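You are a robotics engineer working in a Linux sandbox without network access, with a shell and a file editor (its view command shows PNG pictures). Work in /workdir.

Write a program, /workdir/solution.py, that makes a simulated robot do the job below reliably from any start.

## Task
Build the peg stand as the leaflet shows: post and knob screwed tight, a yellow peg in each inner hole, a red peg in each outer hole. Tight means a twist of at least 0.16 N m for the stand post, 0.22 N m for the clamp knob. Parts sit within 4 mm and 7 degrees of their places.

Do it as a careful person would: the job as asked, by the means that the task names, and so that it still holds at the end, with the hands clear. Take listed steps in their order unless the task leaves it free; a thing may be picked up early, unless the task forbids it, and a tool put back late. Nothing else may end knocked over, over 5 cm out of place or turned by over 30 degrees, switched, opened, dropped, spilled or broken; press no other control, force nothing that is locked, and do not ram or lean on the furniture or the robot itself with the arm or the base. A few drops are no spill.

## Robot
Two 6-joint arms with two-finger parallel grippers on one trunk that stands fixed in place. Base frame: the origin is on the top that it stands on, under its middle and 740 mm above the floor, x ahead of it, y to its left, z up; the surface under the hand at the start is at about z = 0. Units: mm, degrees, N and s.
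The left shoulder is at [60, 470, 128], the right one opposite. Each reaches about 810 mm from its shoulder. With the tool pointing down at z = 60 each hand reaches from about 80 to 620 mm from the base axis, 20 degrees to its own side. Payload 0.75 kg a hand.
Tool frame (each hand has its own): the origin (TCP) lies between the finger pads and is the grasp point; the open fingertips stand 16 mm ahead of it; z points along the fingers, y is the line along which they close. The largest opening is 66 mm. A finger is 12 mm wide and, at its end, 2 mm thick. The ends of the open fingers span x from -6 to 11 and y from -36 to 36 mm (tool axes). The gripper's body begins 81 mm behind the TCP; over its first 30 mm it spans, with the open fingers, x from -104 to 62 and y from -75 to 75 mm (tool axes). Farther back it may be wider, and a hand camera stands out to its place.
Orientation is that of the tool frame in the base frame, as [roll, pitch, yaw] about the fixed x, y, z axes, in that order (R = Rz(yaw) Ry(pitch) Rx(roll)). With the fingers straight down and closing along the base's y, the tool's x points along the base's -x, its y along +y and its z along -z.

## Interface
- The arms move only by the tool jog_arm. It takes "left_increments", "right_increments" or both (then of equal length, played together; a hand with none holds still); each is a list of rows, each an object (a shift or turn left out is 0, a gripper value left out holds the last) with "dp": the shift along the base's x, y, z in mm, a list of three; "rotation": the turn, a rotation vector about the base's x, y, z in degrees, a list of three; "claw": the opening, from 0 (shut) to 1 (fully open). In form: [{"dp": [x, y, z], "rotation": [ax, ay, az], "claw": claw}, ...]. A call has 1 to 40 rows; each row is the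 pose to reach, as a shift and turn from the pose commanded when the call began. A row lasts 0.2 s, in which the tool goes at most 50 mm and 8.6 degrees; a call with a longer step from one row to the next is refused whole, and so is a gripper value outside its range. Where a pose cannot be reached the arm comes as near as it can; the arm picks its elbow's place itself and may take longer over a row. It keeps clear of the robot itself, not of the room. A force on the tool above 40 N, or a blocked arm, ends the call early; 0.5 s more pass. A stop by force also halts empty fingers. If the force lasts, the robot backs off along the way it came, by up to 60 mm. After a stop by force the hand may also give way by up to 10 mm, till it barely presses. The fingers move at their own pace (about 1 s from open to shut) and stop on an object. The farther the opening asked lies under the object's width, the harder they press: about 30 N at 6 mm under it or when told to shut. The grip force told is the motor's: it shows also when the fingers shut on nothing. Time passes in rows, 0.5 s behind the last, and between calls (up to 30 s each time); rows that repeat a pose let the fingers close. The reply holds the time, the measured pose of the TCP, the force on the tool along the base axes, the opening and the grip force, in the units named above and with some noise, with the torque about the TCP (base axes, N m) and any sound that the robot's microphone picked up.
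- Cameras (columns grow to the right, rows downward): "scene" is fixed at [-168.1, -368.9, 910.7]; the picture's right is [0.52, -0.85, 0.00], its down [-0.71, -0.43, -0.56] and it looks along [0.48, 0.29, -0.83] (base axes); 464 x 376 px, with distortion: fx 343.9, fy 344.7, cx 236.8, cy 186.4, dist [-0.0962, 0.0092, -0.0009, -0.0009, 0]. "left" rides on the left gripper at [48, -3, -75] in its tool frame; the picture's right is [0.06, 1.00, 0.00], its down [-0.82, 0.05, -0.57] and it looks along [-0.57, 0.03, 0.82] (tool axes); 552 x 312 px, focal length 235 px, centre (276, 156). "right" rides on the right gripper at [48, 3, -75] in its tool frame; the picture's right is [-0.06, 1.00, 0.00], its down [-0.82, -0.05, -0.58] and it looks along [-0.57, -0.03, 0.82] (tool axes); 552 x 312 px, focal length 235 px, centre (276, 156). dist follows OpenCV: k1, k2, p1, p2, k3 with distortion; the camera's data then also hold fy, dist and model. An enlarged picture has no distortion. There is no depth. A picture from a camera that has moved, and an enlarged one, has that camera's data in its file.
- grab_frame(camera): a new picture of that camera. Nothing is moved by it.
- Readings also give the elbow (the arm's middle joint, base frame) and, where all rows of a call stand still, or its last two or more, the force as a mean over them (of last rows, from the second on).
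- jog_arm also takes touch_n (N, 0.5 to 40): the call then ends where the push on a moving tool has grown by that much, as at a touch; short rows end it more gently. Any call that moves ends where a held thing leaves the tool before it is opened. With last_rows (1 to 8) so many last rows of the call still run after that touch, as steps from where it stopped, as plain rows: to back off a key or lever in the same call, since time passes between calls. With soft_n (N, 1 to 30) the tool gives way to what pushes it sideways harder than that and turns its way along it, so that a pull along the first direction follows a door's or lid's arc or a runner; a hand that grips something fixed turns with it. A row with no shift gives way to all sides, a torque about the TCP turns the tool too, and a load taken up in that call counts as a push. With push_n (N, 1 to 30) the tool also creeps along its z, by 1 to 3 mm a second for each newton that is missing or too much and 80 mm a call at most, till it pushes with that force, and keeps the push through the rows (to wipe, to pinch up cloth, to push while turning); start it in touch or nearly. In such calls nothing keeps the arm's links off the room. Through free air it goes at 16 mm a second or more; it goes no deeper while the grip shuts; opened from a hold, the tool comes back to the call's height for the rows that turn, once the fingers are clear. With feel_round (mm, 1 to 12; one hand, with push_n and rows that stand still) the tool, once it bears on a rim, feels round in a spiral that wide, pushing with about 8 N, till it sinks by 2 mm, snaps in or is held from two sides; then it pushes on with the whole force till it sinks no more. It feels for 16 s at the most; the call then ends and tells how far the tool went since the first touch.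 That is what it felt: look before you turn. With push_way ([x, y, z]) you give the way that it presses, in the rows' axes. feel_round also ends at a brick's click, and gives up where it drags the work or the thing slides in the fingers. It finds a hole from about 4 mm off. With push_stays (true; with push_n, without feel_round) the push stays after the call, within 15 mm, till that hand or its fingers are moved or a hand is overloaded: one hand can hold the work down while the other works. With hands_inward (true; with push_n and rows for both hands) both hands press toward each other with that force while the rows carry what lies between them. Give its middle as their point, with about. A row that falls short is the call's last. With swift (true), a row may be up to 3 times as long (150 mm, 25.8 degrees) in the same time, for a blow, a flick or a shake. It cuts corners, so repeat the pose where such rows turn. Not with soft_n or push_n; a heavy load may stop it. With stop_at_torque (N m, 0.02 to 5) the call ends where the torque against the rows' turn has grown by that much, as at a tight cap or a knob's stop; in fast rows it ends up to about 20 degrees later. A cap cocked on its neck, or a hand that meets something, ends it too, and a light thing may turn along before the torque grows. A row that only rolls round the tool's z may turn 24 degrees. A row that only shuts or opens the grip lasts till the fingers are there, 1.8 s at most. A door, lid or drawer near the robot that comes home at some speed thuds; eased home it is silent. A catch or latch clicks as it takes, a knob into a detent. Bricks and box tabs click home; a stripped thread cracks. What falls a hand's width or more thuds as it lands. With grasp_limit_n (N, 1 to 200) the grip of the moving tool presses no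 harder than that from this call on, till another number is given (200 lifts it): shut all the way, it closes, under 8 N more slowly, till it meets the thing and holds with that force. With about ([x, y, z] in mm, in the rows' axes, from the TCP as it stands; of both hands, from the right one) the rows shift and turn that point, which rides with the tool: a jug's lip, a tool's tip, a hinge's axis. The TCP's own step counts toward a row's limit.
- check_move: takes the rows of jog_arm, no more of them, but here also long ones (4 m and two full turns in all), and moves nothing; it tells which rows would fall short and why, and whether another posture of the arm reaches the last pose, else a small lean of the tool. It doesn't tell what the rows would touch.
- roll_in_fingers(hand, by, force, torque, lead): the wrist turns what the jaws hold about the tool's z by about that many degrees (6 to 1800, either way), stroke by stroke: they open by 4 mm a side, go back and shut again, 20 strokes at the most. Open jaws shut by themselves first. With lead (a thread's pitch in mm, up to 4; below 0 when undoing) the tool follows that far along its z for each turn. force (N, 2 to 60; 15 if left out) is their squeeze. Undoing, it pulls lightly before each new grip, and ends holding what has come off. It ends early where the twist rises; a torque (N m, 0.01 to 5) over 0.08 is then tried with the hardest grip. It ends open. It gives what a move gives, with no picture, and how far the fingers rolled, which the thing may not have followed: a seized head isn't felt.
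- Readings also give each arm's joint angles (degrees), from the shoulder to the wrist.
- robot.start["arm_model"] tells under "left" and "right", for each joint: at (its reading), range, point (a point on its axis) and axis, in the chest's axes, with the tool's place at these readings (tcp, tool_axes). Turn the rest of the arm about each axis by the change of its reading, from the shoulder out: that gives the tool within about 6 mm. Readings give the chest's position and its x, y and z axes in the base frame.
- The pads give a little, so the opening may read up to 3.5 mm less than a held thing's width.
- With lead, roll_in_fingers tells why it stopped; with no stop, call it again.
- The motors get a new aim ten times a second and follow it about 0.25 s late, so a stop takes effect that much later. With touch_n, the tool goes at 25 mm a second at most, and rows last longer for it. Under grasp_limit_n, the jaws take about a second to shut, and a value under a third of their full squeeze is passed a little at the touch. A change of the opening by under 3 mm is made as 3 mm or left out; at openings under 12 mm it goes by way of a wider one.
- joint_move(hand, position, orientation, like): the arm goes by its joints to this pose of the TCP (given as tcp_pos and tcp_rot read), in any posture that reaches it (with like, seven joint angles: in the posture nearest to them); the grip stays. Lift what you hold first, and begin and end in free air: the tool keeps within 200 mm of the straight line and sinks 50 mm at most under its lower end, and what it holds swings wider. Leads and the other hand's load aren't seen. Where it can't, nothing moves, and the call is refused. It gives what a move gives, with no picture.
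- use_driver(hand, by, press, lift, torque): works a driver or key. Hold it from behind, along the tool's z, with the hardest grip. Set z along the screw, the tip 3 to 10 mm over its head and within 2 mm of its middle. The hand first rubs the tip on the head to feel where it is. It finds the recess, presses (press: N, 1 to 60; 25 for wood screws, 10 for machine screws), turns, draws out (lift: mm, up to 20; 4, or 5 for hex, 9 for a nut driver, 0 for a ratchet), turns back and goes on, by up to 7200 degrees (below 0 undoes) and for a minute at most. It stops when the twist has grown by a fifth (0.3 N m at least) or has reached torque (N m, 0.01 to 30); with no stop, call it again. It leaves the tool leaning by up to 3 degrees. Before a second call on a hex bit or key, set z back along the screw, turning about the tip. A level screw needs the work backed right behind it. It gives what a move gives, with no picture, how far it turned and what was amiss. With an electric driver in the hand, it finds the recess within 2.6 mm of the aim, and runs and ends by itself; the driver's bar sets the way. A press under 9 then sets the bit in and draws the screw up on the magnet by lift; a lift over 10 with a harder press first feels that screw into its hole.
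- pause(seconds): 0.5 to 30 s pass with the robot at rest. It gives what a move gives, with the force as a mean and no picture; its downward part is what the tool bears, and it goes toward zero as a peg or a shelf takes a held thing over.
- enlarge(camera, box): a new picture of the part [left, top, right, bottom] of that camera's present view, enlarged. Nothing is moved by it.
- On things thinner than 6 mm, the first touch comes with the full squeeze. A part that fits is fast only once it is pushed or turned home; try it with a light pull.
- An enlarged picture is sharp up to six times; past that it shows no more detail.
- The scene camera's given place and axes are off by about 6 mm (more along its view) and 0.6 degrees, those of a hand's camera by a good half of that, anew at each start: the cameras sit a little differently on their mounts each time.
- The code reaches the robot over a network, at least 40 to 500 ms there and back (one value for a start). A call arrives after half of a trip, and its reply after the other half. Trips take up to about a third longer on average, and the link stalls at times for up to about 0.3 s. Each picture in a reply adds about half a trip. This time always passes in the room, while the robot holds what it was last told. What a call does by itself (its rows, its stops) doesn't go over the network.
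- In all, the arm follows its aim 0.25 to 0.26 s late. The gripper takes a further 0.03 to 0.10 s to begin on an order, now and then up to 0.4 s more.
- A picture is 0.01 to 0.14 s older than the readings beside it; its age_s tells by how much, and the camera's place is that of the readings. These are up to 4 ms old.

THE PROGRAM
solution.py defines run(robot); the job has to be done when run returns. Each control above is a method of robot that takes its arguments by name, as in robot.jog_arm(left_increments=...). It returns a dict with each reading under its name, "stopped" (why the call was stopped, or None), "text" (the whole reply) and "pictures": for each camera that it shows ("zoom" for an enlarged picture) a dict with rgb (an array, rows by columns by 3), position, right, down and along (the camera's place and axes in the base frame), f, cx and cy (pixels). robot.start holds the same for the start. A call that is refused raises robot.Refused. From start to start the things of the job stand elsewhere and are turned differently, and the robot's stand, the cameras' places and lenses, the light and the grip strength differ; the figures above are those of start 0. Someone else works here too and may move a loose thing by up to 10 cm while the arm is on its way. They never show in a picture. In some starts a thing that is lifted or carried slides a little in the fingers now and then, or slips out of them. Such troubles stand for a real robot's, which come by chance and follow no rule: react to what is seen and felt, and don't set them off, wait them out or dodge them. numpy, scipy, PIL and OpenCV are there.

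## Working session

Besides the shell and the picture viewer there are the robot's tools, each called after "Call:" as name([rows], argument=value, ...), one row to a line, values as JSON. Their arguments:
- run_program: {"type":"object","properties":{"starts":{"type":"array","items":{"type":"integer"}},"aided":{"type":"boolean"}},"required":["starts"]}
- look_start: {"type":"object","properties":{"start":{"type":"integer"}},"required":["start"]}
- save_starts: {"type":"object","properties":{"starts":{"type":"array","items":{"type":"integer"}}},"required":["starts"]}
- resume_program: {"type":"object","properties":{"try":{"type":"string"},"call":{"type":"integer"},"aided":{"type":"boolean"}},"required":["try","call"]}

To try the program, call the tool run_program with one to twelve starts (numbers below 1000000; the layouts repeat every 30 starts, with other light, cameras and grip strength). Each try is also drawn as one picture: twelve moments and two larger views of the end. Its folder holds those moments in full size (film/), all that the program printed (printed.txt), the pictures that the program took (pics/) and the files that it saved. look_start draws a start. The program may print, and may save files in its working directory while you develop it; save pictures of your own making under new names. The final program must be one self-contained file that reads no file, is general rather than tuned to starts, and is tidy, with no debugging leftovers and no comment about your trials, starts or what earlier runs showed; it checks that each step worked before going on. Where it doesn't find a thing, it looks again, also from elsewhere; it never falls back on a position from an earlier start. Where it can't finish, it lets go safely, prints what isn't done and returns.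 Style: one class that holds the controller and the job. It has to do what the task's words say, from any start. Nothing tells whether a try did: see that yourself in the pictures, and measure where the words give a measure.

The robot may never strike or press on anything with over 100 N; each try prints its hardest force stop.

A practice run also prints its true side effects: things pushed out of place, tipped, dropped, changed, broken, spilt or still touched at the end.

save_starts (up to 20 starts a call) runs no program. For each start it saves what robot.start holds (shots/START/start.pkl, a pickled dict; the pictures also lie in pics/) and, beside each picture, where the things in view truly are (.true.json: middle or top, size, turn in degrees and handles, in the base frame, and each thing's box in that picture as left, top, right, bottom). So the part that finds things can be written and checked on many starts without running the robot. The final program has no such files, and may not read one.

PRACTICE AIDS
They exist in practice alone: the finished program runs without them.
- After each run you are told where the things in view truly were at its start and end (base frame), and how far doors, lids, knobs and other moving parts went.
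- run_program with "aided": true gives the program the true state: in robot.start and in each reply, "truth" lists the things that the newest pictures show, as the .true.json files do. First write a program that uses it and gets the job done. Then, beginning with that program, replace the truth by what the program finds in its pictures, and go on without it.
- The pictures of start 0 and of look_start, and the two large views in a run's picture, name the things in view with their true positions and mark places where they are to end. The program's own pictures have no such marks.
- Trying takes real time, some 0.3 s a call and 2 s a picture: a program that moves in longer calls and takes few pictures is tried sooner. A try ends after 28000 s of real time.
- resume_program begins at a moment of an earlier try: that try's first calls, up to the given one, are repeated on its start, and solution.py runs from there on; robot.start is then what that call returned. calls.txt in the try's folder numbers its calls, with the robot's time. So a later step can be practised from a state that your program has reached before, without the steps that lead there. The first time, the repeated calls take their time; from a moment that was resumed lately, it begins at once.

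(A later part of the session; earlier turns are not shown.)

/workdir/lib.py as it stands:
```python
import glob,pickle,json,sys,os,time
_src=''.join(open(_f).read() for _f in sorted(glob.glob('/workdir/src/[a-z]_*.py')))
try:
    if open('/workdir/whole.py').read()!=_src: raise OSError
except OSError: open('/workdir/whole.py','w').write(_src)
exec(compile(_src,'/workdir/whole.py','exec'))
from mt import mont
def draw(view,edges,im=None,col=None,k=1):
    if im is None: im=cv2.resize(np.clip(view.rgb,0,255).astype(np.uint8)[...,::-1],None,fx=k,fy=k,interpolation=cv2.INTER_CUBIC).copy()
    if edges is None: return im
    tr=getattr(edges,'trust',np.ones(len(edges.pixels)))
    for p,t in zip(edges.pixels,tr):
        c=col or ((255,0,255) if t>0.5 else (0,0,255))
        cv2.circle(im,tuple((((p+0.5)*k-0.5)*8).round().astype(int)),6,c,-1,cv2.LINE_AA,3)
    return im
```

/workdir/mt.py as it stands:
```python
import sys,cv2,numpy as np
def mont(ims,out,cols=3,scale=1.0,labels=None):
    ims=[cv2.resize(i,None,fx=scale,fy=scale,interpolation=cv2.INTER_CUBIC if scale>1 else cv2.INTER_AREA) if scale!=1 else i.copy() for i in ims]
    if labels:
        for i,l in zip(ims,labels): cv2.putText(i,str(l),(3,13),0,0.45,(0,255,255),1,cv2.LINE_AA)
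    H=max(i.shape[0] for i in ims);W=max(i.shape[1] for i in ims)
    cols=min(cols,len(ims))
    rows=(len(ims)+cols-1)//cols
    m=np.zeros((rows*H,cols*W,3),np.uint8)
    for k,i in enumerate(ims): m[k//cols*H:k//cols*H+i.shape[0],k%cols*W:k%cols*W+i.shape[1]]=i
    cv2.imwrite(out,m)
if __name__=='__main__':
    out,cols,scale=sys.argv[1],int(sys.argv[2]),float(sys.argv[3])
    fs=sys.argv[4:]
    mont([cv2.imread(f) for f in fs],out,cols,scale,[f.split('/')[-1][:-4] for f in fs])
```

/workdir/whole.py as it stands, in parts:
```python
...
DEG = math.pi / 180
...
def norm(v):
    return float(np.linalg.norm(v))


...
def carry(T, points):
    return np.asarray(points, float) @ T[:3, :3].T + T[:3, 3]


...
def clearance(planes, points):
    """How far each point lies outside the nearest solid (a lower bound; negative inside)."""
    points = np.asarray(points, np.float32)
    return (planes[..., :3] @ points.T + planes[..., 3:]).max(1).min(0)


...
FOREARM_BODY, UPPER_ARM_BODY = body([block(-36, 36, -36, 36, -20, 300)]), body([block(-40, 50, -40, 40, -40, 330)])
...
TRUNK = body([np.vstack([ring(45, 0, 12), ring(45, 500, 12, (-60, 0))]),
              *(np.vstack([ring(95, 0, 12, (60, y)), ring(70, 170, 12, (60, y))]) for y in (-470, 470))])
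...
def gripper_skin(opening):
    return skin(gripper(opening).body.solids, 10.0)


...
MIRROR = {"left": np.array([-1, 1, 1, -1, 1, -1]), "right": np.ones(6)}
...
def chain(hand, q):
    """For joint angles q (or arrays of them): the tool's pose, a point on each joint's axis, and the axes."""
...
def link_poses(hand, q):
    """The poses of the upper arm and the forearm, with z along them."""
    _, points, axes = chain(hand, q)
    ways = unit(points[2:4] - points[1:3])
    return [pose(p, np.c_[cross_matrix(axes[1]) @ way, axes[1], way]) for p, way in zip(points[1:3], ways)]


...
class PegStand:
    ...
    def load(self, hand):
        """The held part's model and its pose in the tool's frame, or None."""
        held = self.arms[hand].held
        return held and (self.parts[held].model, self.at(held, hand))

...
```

```bash
cd /workdir && grep -E "<jog_arm>|<joint_move>|REFUSED" runs/03[3-7]_*/log.txt | grep -v -E "torque|click|twist" | sed -E 's/runs.//; s/.log.txt//; s/ [0-9]+s\]/]/; s/out of reach, approached as far as the arm can//' | cut -c1-210 | head -40; ./lg 036_start77 455 482 150 | grep -v -E "jaws|true"| sed -E 's/ [0-9]+s\]/]/; s/sd .*//; s/mat \[.*//'
```

```text
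033_start64:[55] REFUSED joint_move it found no way there; nothing moved
033_start72:[245] REFUSED joint_move it found no way there; nothing moved
036_start64:[57] REFUSED joint_move it found no way there; nothing moved
036_start68:[451]   <jog_arm> None left hand : row 2 (row 2: the arm would meet the robot's body; short by 4.0 mm and 7.0 degrees)
036_start71:[487]   <jog_arm> stopped in row 4 (left hand): the held thing left the tool; the commanded pose is now the measured one stopped in row 4 (left hand): the held thing left the tool; the commanded pos
036_start72:[255]   <jog_arm> stopped in row 2 (left hand): the force on the tool passed its limit at 40 N (the readings are from after the stop) (hand on the other arm); the commanded pose is now the measured 
036_start72:[260]   <jog_arm> stopped in row 5 (left hand): the held thing left the tool; the commanded pose is now the measured one heard: thud | stopped in row 5 (left hand): the held thing left the tool; the
036_start72:[350] REFUSED joint_move it found no way there; nothing moved
036_start72:[354] REFUSED joint_move it found no way there; nothing moved
036_start76:[114]   <jog_arm> stopped in row 25 (left hand): the held thing left the tool; the commanded pose is now the measured one stopped in row 25 (left hand): the held thing left the tool; the commanded p
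036_start77:[475]   <jog_arm> None left hand : row 7 (row 7: the arm would meet the robot's body; short by 11.0 mm and 0.0 degrees)
036_start82:[282]   <jog_arm> stopped in row 5 (left hand): the force on the tool passed its limit at 40 N (the readings are from after the stop); the commanded pose is now the measured one stopped in row 5 (le
036_start82:[283]   <jog_arm> stopped in row 3 (left hand): the force on the tool passed its limit at 51 N (the readings are from after the stop); the commanded pose is now the measured one stopped in row 3 (le
036_start82:[514]   <jog_arm> stopped in row 2 (left hand): the held thing left the tool; the commanded pose is now the measured one stopped in row 2 (left hand): the held thing left the tool; the commanded pos
036_start82:[527]   <jog_arm> stopped in row 7 (left hand): the held thing left the tool; the commanded pose is now the measured one stopped in row 7 (left hand): the held thing left the tool; the commanded pos
[456] travel r park [7.4 -26.2 93.8 1.5 113.8 5.8] calls 2 miss 4.7 cpu 0.1
[463] travel l approach_foot [-91.5 10.8 120.8 64.5 67.1 55.7] calls 6 miss 6.4 cpu 1.9
[464] see l f298 chi 2 foot:84 post:89 
[466] glide l [27.6 -4.2 -19.5] err [-1. 1. -2.] [0.3 0.3 0.2] F [-1.1 4.9 1.5] 
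[467] see l f249 chi 1 foot:84 post:88 
[468] glide l [17.7 -3. -8.3] err [0.6 -0.6 1.2] [-0.1 0.2 0.1] F [-1.8 6.1 3.] 
[470] glide l [-30.1 -106.9 2.] err [12.8 10.2 -2.7] [1.4 -0.3 1.9] F [4.2 15.9 -2.4] push
[471] glide l [-12.8 -10.2 2.7] err [7.4 4. -2.3] [0.9 -0.1 0.3] F [4.4 2.7 -7.1] push
[472] glide l [-7.4 -4. 2.3] err [1.7 1.5 -2.3] [0.7 -0.1 -0.4] F [6.7 3.3 -9.] push
[473] glide l [0. 0. 0.] err [-1.5 -0.9 -0.3] [0.1 0.1 -0.2] F [-0.5 -1.9 -1.8] 
[475] <jog_arm> None left hand out of reach, approached as far as the arm can: row 7 (row 7: the arm would meet the robot's body; short by 11.0 m
[475] glide l [-46.4 4.9 29.2] err [6.8 -1.8 -5.3] [-0.1 -0.1 -0.5] F [0.1 -0.7 -5.2] 
[476] see s f506 chi 10 foot:72 post:75 hub:87 knob:85 y1:74 y2:70 y3:73 y4:72 r1:75 r2:77 r3:76 r4:71 arm1:88 arm2:88 arm3:86 arm4:88 
[477] see l f282 chi 38 foot:84 post:89 y3:80 r1:67 
[477] STEP fit_part ('yellow',)
[477] PICK yellow 3 right cost 0.1 w 25 T [-4.5 0. 72.4] tilt 40
[482] travel l park [8.2 -23.9 99.5 -2. 105.2 9.2] calls 5 miss 9.1 cpu 0.9
```

```bash
cd /workdir && cat src/d_kin.py
```

```text
# ---------------------------------------------------------------- the arms

HANDS = ("left", "right")
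SHOULDER = {"left": np.array([60.0, 470.0, 128.0]), "right": np.array([60.0, -470.0, 128.0])}
MIRROR = {"left": np.array([-1, 1, 1, -1, 1, -1]), "right": np.ones(6)}
UPPER_ARM, FOREARM, HAND_LENGTH = np.array([59.55, 0.0, 300.0]), 300.0, 199.7
LINKS = np.array([0 * Z, UPPER_ARM, FOREARM * Z, 0 * Z, 0 * Z, HAND_LENGTH * Z])
JOINT_AXES = np.array([Z, Y, Y, Z, Y, Z])
JOINT_CROSS = np.array([cross_matrix(axis) for axis in JOINT_AXES])
BORNE = np.array([0.8, 0.75, 0.9]) * (np.arange(6)[:, None] <= [1, 2, 5])  # kg of upper arm, forearm and hand on each joint
HAND_WEIGHT_AT = np.array([-8.0, 0.0, -115.0, 1.0])
JOINT_RANGE = np.array([[-172, 172], [-101, 68], [20, 175], [-172, 172], [-103, 124], [-172, 172]]) * DEG
FRICTION = np.array([0.36, 0.55, 0.45, 0.18, 0.12, 0.36]) * DEG
ROLL_FRICTION = 0.09  # N m
GIVE = np.array([0.6, 0.15, 0.14, 0.9, 0.55, 0]) * DEG  # how far a joint gives for each N m
# What the readings don't know: joint offsets, flex for each N m, the base's pose, and a rest that changes on the way.
ARM_ERRORS = np.r_[np.array([2, 1.5, 2, 4, 3, 2, 0.08, 0.2, 0.4, 0.4]) * DEG, spread((6, 4, 2), (0.3, 0.5, 0.3)),
                   spread(0.7, 0.12)]
LEVERS = np.array([450, 450, 350, 170, 200, 90])  # about how far (mm) the hand sweeps for a radian of each joint
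TRAVEL_ROOM = 22.0
ATTITUDES = pointing(*np.mgrid[0:360:15, 10:120:12, 0:360:30].reshape(3, -1) * DEG)
CLEAR_SIGHT = unit([-0.33, 0, 1])  # the line from a hand's camera (tool axes) that is farthest from the fingers


def other_hand(hand):
    return HANDS[1 - HANDS.index(hand)]


def chain(hand, q):
    """For joint angles q (or arrays of them): the tool's pose, a point on each joint's axis, and the axes."""
    sin, cos = np.sin(q)[..., None, None], np.cos(q)[..., None, None]
    turns = EYE + sin * JOINT_CROSS + (1 - cos) * (JOINT_CROSS @ JOINT_CROSS)
    R, p = EYE, SHOULDER[hand]
    points, axes = np.empty((2, *q.shape, 3))
    for i in range(6):
        points[..., i, :], axes[..., i, :] = p, R @ JOINT_AXES[i]
        R = R @ turns[..., i, :, :]
        p = p + R @ LINKS[i]
    return pose(p, R), points, axes


def link_poses(hand, q):
    """The poses of the upper arm and the forearm, with z along them."""
    _, points, axes = chain(hand, q)
    ways = unit(points[2:4] - points[1:3])
    return [pose(p, np.c_[cross_matrix(axes[1]) @ way, axes[1], way]) for p, way in zip(points[1:3], ways)]


def postures(hand, T):
    """The joint angles (elbow up; both ways of the wrist) that give the tool these poses; nan if too far."""
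    x, y, z = np.moveaxis(T[..., :3, 3] - HAND_LENGTH * T[..., :3, 2] - SHOULDER[hand], -1, 0)
    upper, kink, waist = norm(UPPER_ARM), math.atan2(UPPER_ARM[0], UPPER_ARM[2]), np.arctan2(y, x)
    bend = (x ** 2 + y ** 2 + z ** 2 - upper ** 2 - FOREARM ** 2) / (2 * upper * FOREARM)
    bend = np.arccos(np.where(np.abs(bend) < 1, bend, np.nan))
    lean = np.arctan2(np.hypot(x, y), z) - np.arctan2(FOREARM * np.sin(bend), upper + FOREARM * np.cos(bend))
    R = hinge(Y, -lean - bend) @ hinge(Z, -waist) @ T[..., :3, :3]
    return np.stack([np.stack([waist, lean - kink, bend + kink, np.arctan2(s * R[..., 1, 2], s * R[..., 0, 2]),
                               s * np.arccos(R[..., 2, 2].clip(-1, 1)), np.arctan2(s * R[..., 2, 1], -s * R[..., 2, 0])], -1)
                     for s in (1, -1)], -2)


def gravity_moments(tool, points, axes):
    """The moment (N m) of the arm's own weight about each joint."""
    centres = np.concatenate([(points[..., 1:3, :] + points[..., 2:4, :]) / 2, (tool @ HAND_WEIGHT_AT)[..., None, :3]], -2)
    levers = BORNE @ centres - BORNE.sum(1)[:, None] * points
    return (axes[..., 1] * levers[..., 0] - axes[..., 0] * levers[..., 1]) * 9.81e-3


def friction(hand, q):
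    """How far each joint trails its command when it moves: more for the two that bear the arm's weight."""
    load = np.abs(gravity_moments(*chain(hand, q))[1:3]) / [5.0, 3.2]
    return FRICTION * np.r_[1, 0.45 + 0.55 * load, 1, 1, 1]


def joint_command(hand, q, lag):
    """The pose to command so that the joints come to rest at q, each trailing by lag."""
    return chain(hand, q + lag - GIVE * gravity_moments(*chain(hand, q)))[0]


def strain(hand, q, force):
    """By how much the joints' commands must lead for the tool to press with this force."""
    tool, points, axes = chain(hand, q)
    return GIVE * (np.cross(axes, tool[:3, 3] - points) @ force) / 1000


def sharpen(hand, q, told):
    """Joint readings made finer with the reading of the tool's pose."""
    tool, points, axes = chain(hand, q)
    per_mm = 0.3 * DEG
    rows = np.vstack([np.cross(axes, tool[:3, 3] - points).T * per_mm, axes.T, np.eye(6)])
    miss = np.r_[(told[:3, 3] - tool[:3, 3]) * per_mm, turn_vector(told @ inverse(tool)), np.zeros(6)]
    return q + np.linalg.lstsq(rows, miss, rcond=None)[0]


def joint_effects(hand, q):
    return np.c_[np.eye(6), np.diag(gravity_moments(*chain(hand, q)))[:, 1:5]]


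def true_tool(arm, errors, q=None):
    """The tool's true pose at the readings q, and the twists by which the arm's errors move it."""
    effects = arm.effects if q is None else joint_effects(arm.hand, q)
    tool, points, axes = chain(arm.hand, (arm.q if q is None else q) + effects @ errors[:10])
    shoulder = pose(SHOULDER[arm.hand])
    T = shoulder @ nudge(errors[10:16]) @ inverse(shoulder) @ tool @ arm.residue
    T = pose(T[:3, 3] + errors[16:19], turn(errors[19:]) @ T[:3, :3])
    return T, np.c_[np.vstack([np.cross(points, axes).T, axes.T]) @ effects, adjoint(shoulder), adjoint(pose(T[:3, 3]))]


def reach(arm, T):
    """The readings, for both ways of the wrist, at which the tool is truly at these poses; nan if out of range."""
    shoulder = pose(SHOULDER[arm.hand])
    T = pose(T[..., :3, 3] - arm.errors[16:19], turn(-arm.errors[19:]) @ T[..., :3, :3])
    q = postures(arm.hand, shoulder @ inverse(shoulder @ nudge(arm.errors[10:16])) @ T @ inverse(arm.residue))
    q = wrap(q - arm.errors[:6] - gravity_moments(*chain(arm.hand, q)) * np.r_[0, arm.errors[6:10], 0])
    return np.where((joint_margins(q) > 2 * DEG).all(-1, keepdims=True), q, np.nan)


def sweep(change):
    """About how far (mm) the hand moves, at most, when the joints change by so much."""
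    return np.abs(change) @ LEVERS


def joint_margins(q):
    return np.minimum(q - JOINT_RANGE[:, 0], JOINT_RANGE[:, 1] - q)


def awkwardness(q):
    """A cost for postures near the joints' ends, with a stretched wrist or a twisted forearm; inf for nan."""
    tight = np.concatenate([16 * DEG - joint_margins(q), 28 * DEG - np.abs(q[..., 4:5])], -1).clip(0)
    return np.nan_to_num(((tight / (10 * DEG)) ** 2).sum(-1) + 0.15 * q[..., 3] ** 2, nan=np.inf)


def nearest(arm, T, start):
    """The readings nearest to start at which the tool is at T, or None."""
    return min((q for q in reach(arm, T) if np.isfinite(q).all()), key=lambda q: norm(q - start), default=None)


def edge_toward(arm, T, start):
    """Readings close to start at which the tool is as nearly at T as can be, and by how much (mm) it misses."""
    q, weights = start, np.r_[np.ones(3), np.full(3, 100.0)]
    for _ in range(5):
        tool, twists = true_tool(arm, arm.errors, q)
        rows = weights[:, None] * (adjoint(pose(-tool[:3, 3])) @ twists[:, :6])
        miss = weights * np.r_[T[:3, 3] - tool[:3, 3], turn_vector(T @ inverse(tool))]
        step = np.linalg.solve(rows.T @ rows + 4 * np.eye(6), rows.T @ miss + 4 * (start - q))
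        q = np.clip(q + step.clip(-0.3, 0.3), *(JOINT_RANGE + [-2 * DEG, 2 * DEG]).T)
        if np.abs(step).max() < 1e-4:
            break
    return q, norm(miss)
```

```bash
cd /workdir && cat > cl.py <<'E'
"""cl.py run from to: the calls, with joints and forces"""
from lib import *
np.set_printoptions(linewidth=200,suppress=True,precision=0)
def loadall(f):
    out=[]
    with open(f,'rb') as fh:
        while True:
            try: out.append(pickle.load(fh))
            except EOFError: return out
def Q(r,h): return np.delete(r[h+'_joint angles'],2)*DEG*MIRROR[h]
def col(h,q,op=66):
    """least distance of hand and forearm from the trunk's column, and where"""
    P=np.vstack([carry(chain(h,q)[0],gripper_skin(op)),carry(link_poses(h,q)[1],FOREARM_BODY.skin)])
    c=clearance(TRUNK.planes,P); i=c.argmin(); return c[i],P[i],i>=len(gripper_skin(op))
if __name__=='__main__':
    for n,name,k,r in loadall(f'runs/{sys.argv[1]}/calls.pkl'):
        if int(sys.argv[2])<=n<=int(sys.argv[3]):
            h=k.get('hand') or ('left' if 'left_increments' in k else 'right')
            c=col(h,Q(r,h))
            print(n,name[:5],h[0],len(k.get(h+'_increments',[])),Q(r,h)/DEG,np.array(r[h+'_tcp_pos']),'F',np.array(r[h+'_force']),r[h+'_gripper_width'],'trunk %.0f'%c[0],c[1],c[2],(r['stopped'] or '')[:60])
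E
python cl.py 036_start77 473 482; python cl.py 036_start68 448 452;  python cl.py 036_start68 52 56; python cl.py 036_start77 141 145; python cl.py 036_start64 53 59; python cl.py 036_start72 346 356
```

```text
473 jog_a l 3 [-89.  31.  94.  63.  68.  64.] [236.   7.  73.] F [-0. -2. -2.] 20.3 trunk -3 [ 20.  -4. 175.] False 
474 jog_a l 1 [-89.  31.  94.  63.  68.  65.] [236.   6.  73.] F [-0. -3.  0.] 65.8 trunk -3 [ 19.  -4. 175.] False 
475 jog_a l 7 [-94.  28.  94.  60.  72.  66.] [197.   9.  97.] F [ 0. -1. -5.] 65.8 trunk -39 [-20.   1. 198.] False 
478 jog_a l 8 [-98.   2. 100.  55.  86.  82.] [174.  97. 248.] F [  1. -14. -10.] 65.5 trunk 33 [-41.  79. 353.] False 
479 jog_a l 20 [-58.  -9.  84.  15. 101.  26.] [273. 230. 316.] F [-2.  0. -4.] 65.8 trunk 206 [175. 247. 376.] False 
480 jog_a l 20 [-16. -21.  75. -28. 110. -32.] [257. 321. 435.] F [ 0. -1. -4.] 65.8 trunk 218 [  3. 449. 388.] True 
481 jog_a l 20 [ 23. -33.  62. -68. 122. -88.] [157. 340. 551.] F [-0. -2. -7.] 65.8 trunk 207 [-10. 401. 377.] True 
482 jog_a l 21 [  8. -23.  99.  -2. 105.  10.] [282. 496. 301.] F [0. 0. 3.] 65.8 trunk 155 [270. 460. 305.] False 
448 jog_a l 1 [  8. -25. 101.   1. 105.  10.] [272. 503. 300.] F [-2. -1. -3.] 65.9 trunk 143 [262. 470. 289.] False 
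449 jog_a l 14 [  5. -30. 130. -40.  79. -32.] [281. 362. 212.] F [4. 2. 2.] 65.9 trunk 83 [195. 435. 252.] False 
450 jog_a l 22 [-43. -14. 141.  14.  78.   5.] [196. 406.  77.] F [ 2. -1.  3.] 65.9 trunk 38 [162. 400.  61.] False 
451 jog_a l 21 [-45. -14. 141.  16.  79.   7.] [197. 408.  77.] F [ 2. -0.  1.] 65.9 trunk 36 [163. 405.  61.] False 
52 jog_a r 1 [44. 53. 43. -0. 86. 75.] [464. -76.  25.] F [-10. -11.   1.] 20.7 trunk 190 [ 265. -319.  226.] True 
53 jog_a r 8 [44. 53. 34. -0. 96. 75.] [462. -77.  79.] F [-9. -9. -3.] 20.7 trunk 194 [ 268. -316.  226.] True 
55 jog_a r 6 [ 49.  39.  43.   0. 103.  80.] [398. -80. 164.] F [12. 13.  3.] 20.7 trunk 165 [ 178. -279.  284.] True 
56 jog_a r 1 [ 49.  39.  43.   0. 103.  80.] [398. -80. 164.] F [13. 13.  3.] 20.7 trunk 165 [ 178. -279.  284.] True 
141 jog_a r 1 [ 46.  42.  73. -37.  41.  64.] [537. -84.  22.] F [-9. -9.  1.] 57.2 trunk 159 [ 181. -291.  285.] True 
142 jog_a r 8 [ 46.  38.  69. -32.  48.  57.] [536. -83.  78.] F [-1. -0. -5.] 57.2 trunk 150 [ 173. -299.  299.] True 
144 jog_a r 21 [57. 29. 17. 30. 79. -8.] [283.  49. 482.] F [1. 1. 2.] 57.2 trunk 158 [ 189. -313.  328.] True 
145 jog_a r 1 [57. 28. 19. 30. 77. -9.] [285.  54. 474.] F [7. 9. 6.] 57.2 trunk 158 [ 142. -279.  324.] True 
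54 jog_a r 5 [ 38.  14.  88.  15.  96. 131.] [ 317. -209.  158.] F [ 0.  1. -5.] 20.7 trunk 179 [ 246. -352.  349.] True 
55 joint r 0 [ 45.  14.  95.   9.  62. 101.] [ 358. -135.  113.] F [0. 0. 2.] 20.7 trunk 168 [ 226. -334.  338.] True 
56 joint r 0 [ 52.  15. 101.   4.  28.  71.] [376. -56. 112.] F [3. 3. 1.] 20.7 trunk 158 [ 181. -301.  327.] True 
58 jog_a r 1 [ 52.  15. 101.   4.  28.  71.] [376. -56. 111.] F [2. 3. 1.] 20.7 trunk 158 [ 181. -301.  327.] True 
346 jog_a l 1 [ -44.  -19.  152.    3.   46. -126.] [199. 349.  27.] F [ 0. -0.  2.] 10.5 trunk 23 [127. 396. 106.] False 
347 jog_a l 8 [ -44.  -28.  145.    2.   62. -125.] [199. 349.  87.] F [-1. -0. -4.] 10.5 trunk 32 [127. 395. 165.] False 
349 joint l 0 [-46. -27. 140.  10.  32. -70.] [287. 263. 142.] F [-1. -0. -4.] 10.5 trunk 97 [179. 362. 204.] False 
351 jog_a l 1 [-46. -27. 140.  10.  32. -70.] [288. 263. 143.] F [ 0.  1. -3.] 10.5 trunk 97 [180. 362. 204.] False 
353 joint l 0 [-48. -30. 135.  21.  11.   6.] [317. 201. 251.] F [ 2. -6.  0.] 10.5 trunk 125 [161. 331. 295.] False 
355 jog_a l 1 [-48. -30. 135.  20.  11.   6.] [317. 201. 251.] F [ 3. -4.  1.] 10.5 trunk 125 [161. 331. 295.] False 
```

```bash
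cd /workdir && python - <<'E'
from cl import *
np.set_printoptions(precision=1)
for run,c in (('68',55),('77',144)):
    for n,h,before,path,push,q,st,held in loadall(f'runs/036_start{run}/leads.pkl'):
        if n==c: print(before[0]/DEG,path[-1]/DEG,q/DEG,chain(h,q)[0][:3,3]-chain(h,path[-1])[0][:3,3])
rows=[]
for f in glob.glob('runs/036_*/leads.pkl'):
    for n,h,before,path,push,q,st,held in loadall(f):
        if push is None and not st:
            e=norm(chain(h,q)[0][:3,3]-chain(h,path[-1])[0][:3,3])
            if e>7: print(f[14:16],n,len(path),'%.0f'%e,path[-1]/DEG,(q-path[-1])/DEG)
E
./lg 036_start82 272 292 150 | sed -E 's/ [0-9]+s\]/]/; s/sd .*//; s/mat \[.*//'
```

```text
[44.4 52.6 34.5 -0.3 96.3 74.8] [ 48.9  38.4  41.2  -0.1 103.8  79.2] [ 49.   39.4  42.7   0.2 102.9  79.5] [ -1.6   1.2 -16.6]
[ 46.4  38.   69.3 -31.8  47.7  56.8] [56.7 27.1 22.2 30.2 76.3 -9.8] [56.7 28.6 16.6 30.3 78.6 -8.5] [-4.2 -4.7 14.8]
72 149 5 8 [-63.9  16.9  59.9   2.5 103.1  30.3] [ 0.  -0.6 -0.7 -0.1  0.2  0.1]
72 150 4 12 [  50.8   45.    70.5   57.8   79.9 -115.7] [ 0.  -0.9 -0.7  0.  -0.1  0.2]
72 249 7 11 [ 46.8   5.7 138.9 -15.1 -68.1 -14.7] [-0.9  0.3  0.4  0.7  0.1  0.1]
72 254 7 41 [-53.7  33.3  39.2 -13.6  80.  154.3] [-1.6  3.7 -0.2 -0.1 -0.5 -1.3]
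72 256 5 22 [-53.9  34.4  37.1 -14.   84.6 152. ] [-1.4  2.2 -1.1 -0.3 -0.4  0.5]
72 258 4 8 [ 45.7   4.2 129.5 -20.6 -64.9  -8.8] [ 0.8 -0.2 -0.5 -0.   0.1  0. ]
72 261 20 13 [-23.9   2.6  68.1  -4.2  97.9  88.9] [-0.9  0.1 -2.7  2.   2.1 -0.5]
72 263 7 9 [ 32.5 -29.1 148.7 -36.3 -60.    9.1] [ 0.2 -0.7 -0.8  0.3  0.4  0.4]
72 364 3 8 [-52.5 -19.1 136.5  21.2 -29.3  76.5] [ 0.1  0.2  0.9 -0.1 -0.4  0.1]
73 145 5 9 [-64.7  17.   59.5   2.8 103.3  28.9] [ 0.  -0.7 -0.6 -0.1  0.1 -0.7]
73 146 4 11 [  51.6   46.    68.6   54.    84.6 -117.2] [ 0.  -1.1 -0.3 -0.  -0.   0.3]
73 241 7 9 [ 82.9  27.1  40.8 -23.5  93.   44. ] [ 0.2  1.9 -1.7 -0.4  1.  -0.3]
73 484 5 8 [-64.5  21.4  42.4   2.3 115.   16.7] [ 0.1 -0.7 -0.7 -0.4 -0.2 -0.3]
73 485 4 10 [  51.4   37.1   85.3   60.8   68.2 -117.2] [ 0.  -0.5 -0.9  0.   0.4  0.5]
82 90 8 16 [38.9 50.6 37.8  6.4 74.8 41.6] [-0.1  1.3  0.1 -0.4 -0.   0.2]
82 169 5 8 [-56.7  17.6  59.9   0.5 104.5  25.2] [-0.  -0.4 -1.  -0.2  0.4 -0.5]
82 170 4 12 [ 81.2  44.4  70.8 -58.6  69.  108.6] [-0.  -0.8 -0.5 -0.5 -0.1 -0.1]
82 414 10 11 [69.  23.3 52.2 -7.1 55.4 11.9] [-0.5  0.7  0.4  0.8 -0.  -0.7]
82 450 3 7 [ -56.5   19.1   50.4    0.5  111.6 -149.9] [ 0.1 -1.2  0.7 -0.4  0.2 -0.2]
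82 523 3 12 [ -56.4   18.4   52.8    0.6  110.  -151.5] [ 0.4 -1.5  0.5  0.3  0.2 -0.3]
82 542 7 12 [ -54.5   17.9   46.8   -5.4  113.5 -150. ] [ 0.1  0.2 -2.7  1.3  2.1  0.3]
82 544 3 7 [ -56.2   18.4   52.8    0.3  109.8 -149.5] [-0.2  1.2 -0.5 -0.1  0.3 -0.2]
82 551 4 12 [ 81.1  44.4  70.3 -57.7  69.2 108.7] [ 0.  -0.9 -0.6 -0.1  0.  -0. ]
82 553 6 14 [ 88.   38.8  70.1 -55.5  76.9 108. ] [-1.1  0.8  0.1  0.8  0.1 -0.4]
77 125 5 8 [-59.3  12.1  65.7  -2.2 101.5  62. ] [-0.  -0.8 -0.5 -0.3 -0.  -0.6]
77 126 4 12 [  51.2   47.1   66.3   58.7   78.8 -114.3] [ 0.  -0.7 -1.1 -0.2  0.4  0.5]
77 144 21 16 [56.7 27.1 22.2 30.2 76.3 -9.8] [-0.   1.5 -5.6  0.1  2.3  1.4]
77 445 5 8 [-59.1  16.2  50.5  -2.2 113.3  87.4] [-0.  -0.7 -0.6 -0.1 -0.1 -0.3]
77 446 4 11 [  51.    47.4   65.5   57.9   79.6 -113. ] [ 0.  -0.7 -0.8  0.1  0.3  0.4]
77 475 7 9 [-94.5  27.3  93.2  59.5  73.8  66.1] [ 0.9  0.5  0.4  0.9 -1.4 -0.4]
77 478 8 14 [-97.8   0.9  99.   55.5  86.5  82.7] [ 0.2  1.3  0.6 -0.9 -0.5 -0.6]
77 479 20 14 [-57.8  -9.3  87.4  14.4  97.8  26.3] [ 0.   0.7 -3.3  1.1  2.8 -0.3]
68 55 6 17 [ 48.9  38.4  41.2  -0.1 103.8  79.2] [ 0.1  1.   1.5  0.3 -0.9  0.4]
68 134 5 8 [-62.3  15.3  61.2   0.7 104.4  26.7] [ 0.  -0.6 -0.6 -0.1  0.3 -0.3]
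68 135 4 11 [  51.7   39.    82.    62.5   67.6 -116.8] [ 0.  -0.9 -0.5 -0.1  0.1  0.1]
68 436 5 8 [-62.2  19.6  45.7   0.2 115.6  47.6] [-0.  -0.7 -0.5 -0.1  0.2 -0.7]
68 437 4 11 [  51.7   47.3   65.9   55.9   83.  -117.1] [ 0.  -0.8 -0.7  0.1  0.1  0.2]
68 451 21 91 [-88.7  -0.3 151.9  64.5  78.2  41.4] [ 43.8 -13.5 -10.6 -48.9   0.4 -34.5]
68 531 8 26 [-66.1  -8.5  92.   -2.9  47.5   7. ] [ 0.1  1.3  1.7  0.3  0.9 -0.1]
68 561 6 10 [-55.8 -33.6 107.3 -31.3  48.1  34.3] [-0.5  0.4 -1.5 -0.5  0.3  0.5]
60 2 5 8 [-64.2  35.   23.5  -0.1 113.9 -63.7] [ 0.   1.1 -3.9  0.   1.7 -0. ]
60 50 6 7 [-75.5  39.1  65.2   2.7  74.9 -48.4] [-0.2 -1.   0.5 -0.  -0.4 -0.5]
60 142 3 7 [ -63.5   17.4   64.2    3.1   97.5 -149.5] [-0.3 -1.1  0.4  0.3  0.  -0.5]
60 151 5 8 [-63.6  18.9  57.2   2.9 102.9  35.4] [-0.  -0.6 -0.6 -0.1 -0.  -0.4]
60 152 4 12 [  50.7   46.7   66.7   56.8   81.5 -119.3] [ 0.  -0.6 -1.2 -0.   0.1  0.7]
60 347 16 11 [  78.7   17.7   28.7  -16.2   93.1 -160.4] [ 0.1  1.  -3.9 -0.3  1.8 -0.7]
60 348 7 11 [  75.1   24.1   47.   -14.6   68.7 -155.7] [-0.   1.1 -0.4  0.4  0.5 -0.4]
60 359 4 8 [  75.3   23.4   50.1  -15.    66.3 -155.4] [ 0.   0.4 -1.7 -0.1  0.4  0.3]
60 432 14 10 [ -63.    21.    48.7    1.8  109.8 -150. ] [ 1.2 -0.1  0.1  0.1 -0.   1. ]
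60 483 5 9 [-63.6  23.7  38.4   3.1 115.8  18.1] [-0.  -0.5 -1.1 -0.1  0.3 -0.3]
60 484 4 12 [  50.8   47.    66.1   56.5   81.9 -118.8] [ 0.  -0.8 -0.8 -0.   0.   0.2]
60 687 15 13 [ 68.2   3.6  38.6 -10.9  94.8  11.9] [ 0.4  0.5 -3.2 -0.8  1.6 -0.2]
60 688 7 10 [60.5 -6.3 80.5 -6.6 62.2 11.7] [ 0.   1.2 -0.2  0.2 -0.1  0.1]
76 54 8 7 [  44.3   45.3   51.   -13.3   61.7 -150.6] [ 0.   0.8 -0.3 -0.2  0.7  0.3]
76 121 15 13 [ -57.1   15.9   65.4    2.9   97.  -150. ] [ 0.1 -0.2 -2.1 -0.8  2.4  0.6]
76 132 5 7 [ -57.4   15.8   61.2    2.6  103.9 -124.8] [ 0.  -0.7 -0.4  0.  -0.3 -0.2]
76 133 4 12 [  49.3   51.8   56.4   57.2   84.6 -109.3] [ 0.1 -0.9 -0.7 -0.   0.2  0.3]
76 145 8 10 [ 88.6  44.5  22.3 -53.4 111.4  16. ] [-0.1 -1.  -0.2  0.1  0.4 -0.1]
76 146 22 11 [  8.3 -26.   93.5   1.8 113.8  10.2] [ 1.4 -0.   2.1 -0.3 -1.5  0.2]
64 132 5 7 [-61.4  16.3  61.   -0.5 101.8  24.4] [-0.  -0.5 -0.6  0.  -0.  -0.7]
64 133 4 13 [  49.4   45.9   68.2   58.6   80.2 -110. ] [ 0.  -0.8 -1.  -0.1  0.2  0.4]
64 355 8 8 [  75.7   31.2   35.2  -18.2   78.5 -143.9] [-0.3  0.   1.   0.7 -0.1 -0.4]
64 402 14 8 [ -61.7   18.4   52.    -1.3  108.6 -150. ] [ 0.7 -0.5  1.1  0.5 -0.1  0.2]
64 487 5 8 [-61.2  20.1  45.   -1.  113.7 140.8] [-0.  -0.8 -0.2 -0.  -0.  -0.6]
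64 488 4 12 [  49.7   46.    67.8   58.6   79.5 -109.4] [ 0.  -0.7 -1.   0.1  0.3  0.4]
71 72 8 8 [36.4 37.9 60.5  4.8 76.3 73.3] [ 0.   0.3  0.9 -0.2 -0.2  0.5]
71 159 5 8 [-61.6  17.7  58.3  -1.4 105.5  32. ] [ 0.  -0.8 -0.4 -0.2 -0.1 -0.3]
71 160 4 12 [  50.8   48.6   63.8   55.1   87.6 -116.3] [ 0.  -1.  -0.6  0.2  0.   0.2]
71 436 3 7 [ -61.3   19.7   49.5   -2.1  111.7 -149.7] [ 0.2 -1.1  0.6  0.1 -0.1 -0.1]
71 492 5 8 [-57.   23.7  36.4  -5.8 119.3 131.7] [-0.  -0.9 -0.1 -0.4 -0.1 -0.5]
71 493 4 11 [  50.7   48.1   64.3   54.6   86.9 -115.7] [-0.  -0.8 -0.8  0.2  0.1  0.4]
75 150 5 8 [-57.4  18.9  57.9   0.9 105.7  47.5] [ 0.  -0.5 -0.8 -0.2  0.  -0.8]
75 151 4 11 [  49.8   46.4   68.    58.3   75.1 -109.1] [ 0.  -0.6 -0.8  0.2  0.1 -0.1]
75 228 8 7 [-17.   17.8  91.  -11.9  79.1 154.7] [ 0.3 -0.1  0.8  0.7 -0.  -0.1]
75 414 14 8 [ -57.7   21.1   47.6    1.8  113.7 -150. ] [ 1.1  0.5 -0.7 -0.1 -0.1  0.3]
75 474 5 8 [-57.9  22.7  40.4   0.3 117.4 -96.3] [ 0.3 -0.5 -0.9 -0.4  0.6 -0.8]
75 475 4 13 [  49.4   45.7   68.6   57.5   74.8 -109.4] [-0.  -0.6 -1.   0.2  0.2  0.2]
[272] see r f487 chi 8 foot:88 post:83 hub:86 arm1:86 arm2:86 arm3:85 
[272] arm 3 true [260. 177. 249.] tilt 5 yaw 119 err [1.2 -1.3 -0.3] dtilt 0.2
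[272] hub true [298. 108. 252.] tilt 2 yaw 29 err [2.1 -1. -0.4] dtilt -0.4 | tip [-0.4 -0.5 0.] lean [3.3 1.7] 
[272] STEP fit_part ('arm',)
[272] PICK arm 4 left cost 0.8 w 27 T [41.5 0. 0.1] tilt 30
[273] travel r park [-9.4 -23.5 99.8 2.2 105.2 -8.5] calls 1 miss 7.6 cpu 0.0
[274] jaws l 43.0 -> 42.9 0.1
[278] travel l pick [-62.2 -34.3 154.6 27.9 47. 105.7] calls 4 miss 6.9 cpu 0.6
[279] see l f381 chi 3 arm4:87 
[279] arm 4 true [252. 317. 10.] tilt 5 yaw -4 err [1.1 -1.9 1.2] dtilt -1.3
[280] glide l [13.7 -10.3 -33.3] err [-0.9 0.6 -1.2] [0.2 0.3 0.1] F [2.2 0.4 2.7] 
[281] see l f301 chi 1 arm4:88 
[281] arm 4 true [252. 317. 10.] tilt 5 yaw -4 err [1. -1.9 0.8] dtilt -1.2
[282] <jog_arm> stopped in row 5 (left hand): the force on the tool passed its limit at 40 N (the readings are from after the stop); the commande
[282] glide l [9.7 -0.9 -17.4] err [-1.4 2.9 3.9] [0.1 -0.7 0.4] F [0.7 1.6 -0.5] 
[283] <jog_arm> stopped in row 3 (left hand): the force on the tool passed its limit at 51 N (the readings are from after the stop); the commande
[283] glide l [1.4 -2.9 -3.9] err [-1.2 1.6 3.9] [0.5 -0.3 0.2] F [-0.7 3.4 3.1] 
[284] glide l [1.2 -1.6 -3.9] err [-0.1 -0.4 3.] [-0.3 -0.7 -0.1] F [-15. 11. 22.4] 
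[285] jaws l 0 -> 26.2 33.2
[286] glide l [0. 0. 60.] err [0.8 -2.1 1.] [-0.7 -0.2 0.3] F [0.2 -0.4 -5.1] 
[287] see l f256 chi 2 foot:81 arm4:84 
[287] arm 4 true [253. 314. 72.] tilt 5 yaw -3 err [1. -1.6 1.] dtilt -0.9
[287] picked, slip [-0.2 0. -0.1] [0.4 -0.2 -0.5]
[287] INSERT arm 4 left hub 1 cost 0.1
```

```bash
cd /workdir && ./lg 036_start82 438 552 150 | grep -E "jaws l 0|knob true|<jog|roll l [0-9]|roll l -[0-9]?[0-9] |roll l -1[0-3]" | sed -E 's/ [0-9]+s\]/]/; s/knob true //; s/stopped in.*/STOP/; s/ tilt 0//; s/dtilt.*//; s/twist/tw/' | tr '\n' ' ' | sed 's/\[\([0-9]*\)\] \[/\n\1 [/g' | cut -c1-230
```

```text
440 [298. 108. 286.] yaw -165 err [2. -1.8 -0.4]  
442 [298. 108. 286.] yaw -165 err [1.9 -1.7 -0.6]  [445] jaws l 0 -> 30.0 9.5 [446] roll l 150 tw 0.08 F [4.5 -6.5 5.3] open 30.0 
449 [298. 108. 285.] yaw -104 err [1.9 -1.7 -0.6]  [453] jaws l 0 -> 31.2 10.1 [454] roll l 150 tw 0.05 F [3.5 -3.4 0.] open 31.2 
457 [298. 108. 284.] yaw 36 err [2.2 -1.4 -0.2]  [461] jaws l 0 -> 31.2 10.1 [462] roll l 149 tw 0.04 F [2.3 -3.5 3.8] open 31.2 
465 [298. 108. 283.] yaw 98 err [2.1 -1.3 -0.4]  [468] jaws l 0 -> 30.4 9.8 [469] roll l 150 tw 0.10 F [-1.5 3.1 0.] open 30.4 
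472 [300. 109. 282.] yaw -141 err [0.2 -2.5 -0.2]  [476] jaws l 0 -> 31.2 10.0 [477] roll l 150 tw 0.04 F [-3. 4.2 0.2] open 30.8 
480 [300. 109. 281.] yaw 10 err [0. -2.5 -0.1]  [484] jaws l 0 -> 30.8 9.6 [485] roll l 150 tw 0.05 F [-4.1 7.2 -0.2] open 30.0 
488 [300. 109. 281.] yaw -95 err [0.1 -2.3 -0.6]  [492] jaws l 0 -> 30.8 10.0 [493] roll l 150 tw 0.09 F [-0.4 -0.2 -0.6] open 30.0 
496 [299. 109. 280.] yaw -33 err [0.8 -2.3 -0.5]  [500] jaws l 0 -> 31.2 10.2 [501] roll l 150 tw 0.03 F [-0.8 -1.3 2.3] open 31.2 
504 [299. 109. 279.] yaw 29 err [0.7 -2.3 -0.5]  [508] jaws l 0 -> 31.2 9.9 [509] <jog_arm> STOP [509] roll l 125 tw -0.00 F [2. -0.6 -0.5] open 25.8 [511] jaws l 0 -> 25.1 31.9 [512] roll l 130 tw 0.09 F [2.9 -3.7 -4.3] open 24.3
522 [299. 119. 278.] yaw -167 err [0.7 -12.3 -0.3]  [526] jaws l 0 -> 29.3 9.9 [527] <jog_arm> STOP [527] roll l -83 tw -0.08 F [1.3 -5. 6.5] open 0.0 [529] jaws l 0 -> 0.0 23.8 [530] roll l -77 tw -0.03 F [-1.5 0.2 -3.9] open 0.0
543 [300. 122. 278.] yaw -170 err [0. -15.2 -0.5]  [547] jaws l 0 -> 20.5 9.9 
```

```bash
cd /workdir && ./lg 036_start82 494 526 120 | grep -v true | sed -E 's/ [0-9]+s\]/]/; s/mat \[.*//'; grep -h "jaws l 0" runs/036_start{60,71}/log.txt | awk '$NF<13{printf "%s ",$(NF-1)}'
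```

```text
[494] jaws l 45.8 -> 46.0 0.0
[495] roll l -149 twist -0.02 F [-0.2 0.4 -0.1] open 46.0
[496] see l f436 chi 13 knob:85 arm1:86 arm2:88 arm3:77 
[497] glide l [0.3 0.1 -1.4] err [-0.8 0.3 -1.4] [0. 0.2 -0.] F [-1. -0.2 3.] 
[498] glide l [0.8 -0.3 1.4] err [0.4 0.1 -1.5] [0.3 0.2 -0.4] F [-5.6 8.1 -5.6] 
[499] glide l [-0.4 -0.1 1.5] err [0.8 0.4 -1.7] [0.3 0. 0.] F [6.1 -9.4 5.6] 
[500] jaws l 0 -> 31.2 10.2
[501] roll l 150 twist 0.03 F [-0.8 -1.3 2.3] open 31.2
[502] jaws l 45.8 -> 46.4 0.0
[503] roll l -150 twist 0.03 F [0.8 -1.9 1.1] open 46.4
[504] see l f436 chi 9 knob:86 arm1:86 arm2:89 arm3:76 
[505] glide l [-1.3 0. -1.1] err [0.4 1. -1.6] [0.4 -0. -0.] F [6.9 -10.3 8.7] 
[506] glide l [-0.4 -1. 1.6] err [-1.4 0.1 0.4] [0. 0.3 -0.] F [-4.8 5.9 -5.5] 
[507] glide l [1.4 -0.1 -0.4] err [-0.2 0.3 -1.4] [0.2 0.1 -0.] F [1.1 -3.1 3.] 
[508] jaws l 0 -> 31.2 9.9
[509] <jog_arm> stopped in row 25 (left hand): the torque grew by the amount asked; the commanded pose is now the m
[509] roll l 125 twist -0.00 F [2. -0.6 -0.5] open 25.8
[510] glide r [0. 0. -2.] err [-0.5 1.1 1.] [0.6 0.3 -0.2] F [-0.2 1.1 10.6] push
[511] jaws l 0 -> 25.1 31.9
[512] roll l 130 twist 0.09 F [2.9 -3.7 -4.3] open 24.3
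[513] roll l 135 twist 0.19 F [0.4 -0.3 -8.] open 23.6
[514] <jog_arm> stopped in row 2 (left hand): the held thing left the tool; the commanded pose is now the measured 
[514] roll l 137 twist -0.06 F [3.2 -4. 4.6] open 0.0
[515] roll l 143 twist 0.02 F [1.5 -0.9 -2.] open 0.0
[516] roll l 149 twist 0.05 F [0.2 -0.3 -2.3] open 0.0
[517] roll l 155 twist 0.05 F [0.8 -0.6 -2.4] open 0.0
[518] roll l 161 twist 0.04 F [-0.7 2.5 -5.8] open 0.0
[519] roll l 167 twist 0.06 F [0.6 -1. -4.4] open 0.0
[520] jaws l 45.8 -> 45.6 0.2
[521] roll l -150 twist 0.00 F [7.6 -9.5 7.7] open 45.6
[522] see l f491 chi 0 foot:39 knob:24 arm1:31 arm2:24 arm4:22 
[523] glide l [-14.9 -2.1 -16.] err [-0.1 7.9 9.1] [-0.4 -0.5 0.6] F [5.1 -6.1 4.9] 
[524] glide l [0.1 -7.9 -9.1] err [0.8 -2.4 -2.9] [0.1 0. -0.1] F [-5.1 9.8 -5.7] 
[525] glide l [-0.8 2.4 2.9] err [-0.6 1.9 -0.7] [0.5 0.4 0.1] F [1.9 -4.8 0.2] 
[526] jaws l 0 -> 29.3 9.9
31.2 31.0 31.0 31.2 30.8 31.4 31.3 31.3 31.1 30.0 30.1 31.0 31.1 31.0 31.4 31.2 31.2 30.9 30.9 30.7 29.9 30.7 31.2 31.2 29.9 30.9 31.2 30.9 
```

```bash
cd /workdir && python cl.py 036_start82 434 436 | cut -c1-110;  python cl.py 036_start82 507 514 | cut -c1-100; grep -h "glide r \[  *0. *0. *-\(10\|2\).\]" runs/036_*/log.txt | sed -E 's/.*glide r//; s/ +/ /g; s/err.*F//; s/push//' | tr '\n' ' '; python mt.py v/m.png 2 0.7 runs/036_start82/o/0504.jpg runs/036_start82/o/0522.jpg; ls v/m.png
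```

```text
435 jog_a r 1 [ 86.  42.  72. -56.  74. 108.] [254.  44.  67.] F [ -0. -12.   2.] 4.2 trunk 22 [ 43.  14. 179.
436 jog_a r 7 [ 81.  46.  71. -58.  69. 109.] [301.  45.  42.] F [-3. -6.  2.] 4.2 trunk 65 [ 90.  14. 153.] F
507 jog_a l 3 [ -56.   18.   53.    1.  110. -150.] [300. 112. 290.] F [ 1. -3.  3.] 46.4 trunk 183 
508 jog_a l 1 [ -56.   18.   53.    1.  110. -150.] [301. 112. 290.] F [-1. -1.  1.] 31.2 trunk 183 
509 jog_a l 26 [-55.  18.  53.   1. 108. 126.] [312. 112. 290.] F [ 2. -1. -0.] 25.8 trunk 183 [112.
510 jog_a r 3 [ 81.  46.  71. -59.  68. 110.] [301.  47.  35.] F [-0.  1. 11.] 4.2 trunk 64 [ 90.  1
511 jog_a l 1 [-55.  19.  53.   1. 108. 125.] [313. 113. 290.] F [2. 0. 0.] 25.1 trunk 183 [113. 331
512 jog_a l 4 [-55.  19.  53.   1. 108. 130.] [314. 112. 290.] F [ 3. -4. -4.] 24.3 trunk 183 [113. 
513 jog_a l 4 [-55.  19.  53.   2. 108. 135.] [315. 111. 290.] F [ 0. -0. -8.] 23.6 trunk 183 [113. 
514 jog_a l 4 [-54.  19.  52.   1. 107. 137.] [321. 113. 292.] F [ 3. -4.  5.] 0.0 trunk 183 [115. 3
 [ 0. 0. -10.]  [ 0.8 0.5 20.9]   [ 0. 0. -2.]  [ 1.5 2.9 10.6]   [ 0. 0. -10.]  [ 2.7 1.7 22.8]   [ 0. 0. -2.]  [ 1. 1.2 11.4]   [ 0. 0. -10.]  [-3.1 -2.9 20.5]   [ 0. 0. -2.]  [ 1.8 0.9 11.9]   [ 0. 0. -10.]  [-2.7 -4.1 23.7]   [ 0. 0. -10.]  [ 3.6 4. 19.9]   [ 0. 0. -2.]  [-1.9 -2.9 11.5]   [ 0. 0. -10.]  [ 1.7 2.6 17.3]   [ 0. 0. -2.]  [-0.1 0. 11.3]   [ 0. 0. -10.]  [ 0.5 1. 20.5]   [ 0. 0. -2.]  [-3.2 -3.4 11.7]   [ 0. 0. -10.]  [-3.7 -6.6 25. ]   [ 0. 0. -2.]  [-3.4 -2.4 11.8]   [ 0. 0. -10.]  [-4.6 -6.3 26.4]   [ 0. 0. -2.]  [ 2.3 2.1 11. ]   [ 0. 0. -10.]  [ 3.4 3.5 20.5]   [ 0. 0. -2.]  [-1.8 -1.3 11.3]   [ 0. 0. -10.]  [-4. -5.6 22.2]   [ 0. 0. -2.]  [-2.6 -3. 11.3]   [ 0. 0. -10.]  [ 2.1 2. 19.9]   [ 0. 0. -2.]  [-0.1 0.8 11.6]   [ 0. 0.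 -10.]  [ 1.9 3.8 19.6]   [ 0. 0. -2.]  [ 1.6 1.5 11.2]   [ 0. 0. -10.]  [ 0.8 0.8 18.9]   [ 0. 0. -2.]  [ 1.5 1.9 11.2]   [ 0. 0. -10.]  [-6. -8.5 26.6]   [ 0. 0. -2.]  [ 6.7 8.4 11.4]   [ 0. 0. -2.]  [ 4.6 4.5 10.2]   [ 0. 0. -10.]  [ 1.5 1.5 20.4]   [ 0. 0. -2.]  [ 3.9 3.8 10.6]   [ 0. 0. -10.]  [ 0.6 -0.4 20.7]   [ 0. 0. -2.]  [ 1.4 2.1 10.3]   [ 0. 0. -10.]  [-0.9 -6.1 20.6]   [ 0. 0. -2.]  [ 0.2 3.1 10.6]   [ 0. 0. -10.]  [ 0. -2.5 20. ]   [ 0. 0. -2.]  [-0.2 1.1 10.6]   [ 0. 0. -2.]  [ 0.3 -1.4 10.2]  v/m.png
```

View /workdir/v/m.png

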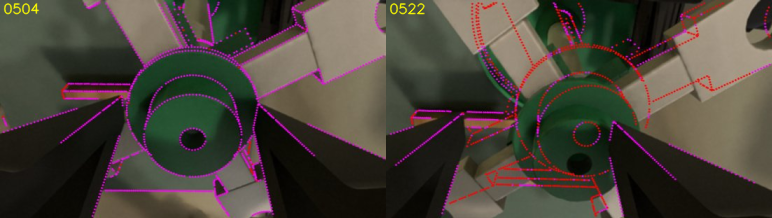

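```bash
cd /workdir && ./lg 036_start72 194 216 130 | sed -E 's/ [0-9]+s\]/]/; s/mat \[.*//; s/calls.*//' | grep -v -E "hub true|post true"; grep -E "^\[(20[0-9]|21[0-6]) .*see" runs/036_start72/log.txt | grep -o -E "^\[[0-9]+|(left|right)F:[0-9]+" | tr '\n' ' '; ls runs/036_start72/o | awk -F. '$1>=200&&$1<=216' | tr '\n' ' '; sed -n '/^def fit/,$p' src/e_world.py
```

```text
[194] see r f636 chi 1 foot:88 post:81 hub:87 arm1:86 arm3:87 arm4:86 
[194] STEP fit_part ('arm',)
[194] PICK arm 4 left cost 3.4 w 11.3 T [43. -7. -6.] tilt 0
[195] travel r park [-9.7 -24.7 100.9 2.2 103.8 -8.3] 
[196] jaws l 36.0 -> 36.0 0.1
[203] travel l pick [-31. -1. 144. -54.6 -22.9 132.1] 
[204] see l f340 chi 4 arm3:74 arm4:88 
[204] arm 4 true [460. 308. 14.] tilt 38 yaw -97 err [2.9 -0.3 -0.4] dtilt -0.2
[205] glide l [28.5 -2.8 -22.9] err [-0.3 0.5 -0.4] [0. -0.2 0.1] F [-5.1 2.3 2.5] 
[206] see l f282 chi 2 arm3:77 arm4:87 
[206] arm 4 true [460. 308. 14.] tilt 38 yaw -97 err [3.4 -0.2 -0.1] dtilt -0.8
[207] glide l [15.6 -2. -12.1] err [1.1 -0.6 1.2] [0.1 -0.2 -0.3] F [-5.5 1.5 4.3] 
[208] glide l [-1.1 0.6 -1.2] err [1.4 -0.4 1.] [-0.3 -0.2 0.2] F [1.7 -0.4 1.3] 
[209] glide l [-1.4 0.4 -1.] err [-0.4 -1. 1.1] [0.4 -0.2 -0.8] F [4.8 -3.4 -2.3] 
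[210] jaws l 0 -> 10.5 24.1
[211] glide l [0. 0. 60.] err [-2. -0.1 -2.5] [0. 0.4 -0.2] F [-0.4 -0.2 -5.4] 
[212] see l f252 chi 1 arm4:18 
[212] arm 4 true [464. 308. 75.] tilt 38 yaw -98 err [-4.1 -0.2 -2.7] dtilt -0.3
[213] see l f252 chi 0 arm3:64 arm4:20 
[213] arm 4 true [464. 308. 75.] tilt 38 yaw -98 err [3.6 2.6 -8.3] dtilt -0.3
[213] picked, slip [-0.1 1.4 8.] [-14.6 1.7 -19.]
[213] INSERT arm 4 left hub 1 cost 0.1
[216] travel l insert [-58.5 -17.3 131.5 54.1 -36.2 46.7] 
[204 leftF:88 leftF:73 [206 leftF:88 leftF:86 [212 [213 0204.jpg 0206.jpg 0212.jpg 0213.jpg def fit(world, sights, least=0.55):
    """Fits the parts' edges in the pictures. Gives the errors, their covariance and how surprising they are."""
    delta, sights = rough_fit(world, sights)
    size = len(world.cov)
    information, pull = np.zeros((size, size)), np.zeros(size)
    for reach, blurs, floor in ((9, (4.5, 3.2, 2.3), 0), (6, (2.2, 1.7, 1.3), 0), (4, (1.2, 1.0), 0.8 * least),
                                (3, (0.9, 0.9), least)):
        known = {}
        for sight in sights:
            find_edges(world, sight, delta, known)
            sight.quality = 0.0
        sights = [s for s in sights if s.edges is not None]
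        for sight in sights:
            trace_edges(sight.view, sight.edges, reach)
        for blur in blurs:
            information, pull, known = np.zeros((size, size)), np.zeros(size), {}
            for sight in sights:
                T, J = relative(world, sight, delta, known)
                H, g, sight.quality = edge_equations(sight.view, sight.edges, T, blur)
                if sight.quality >= floor:
                    information += J.T @ H @ J
                    pull += J.T @ g
            pull = np.linalg.solve(np.eye(size) + information @ world.cov, pull + information @ delta)
            delta = world.cov @ pull
    return delta, np.linalg.solve(np.eye(size) + world.cov @ information, world.cov), float(delta @ pull)
```

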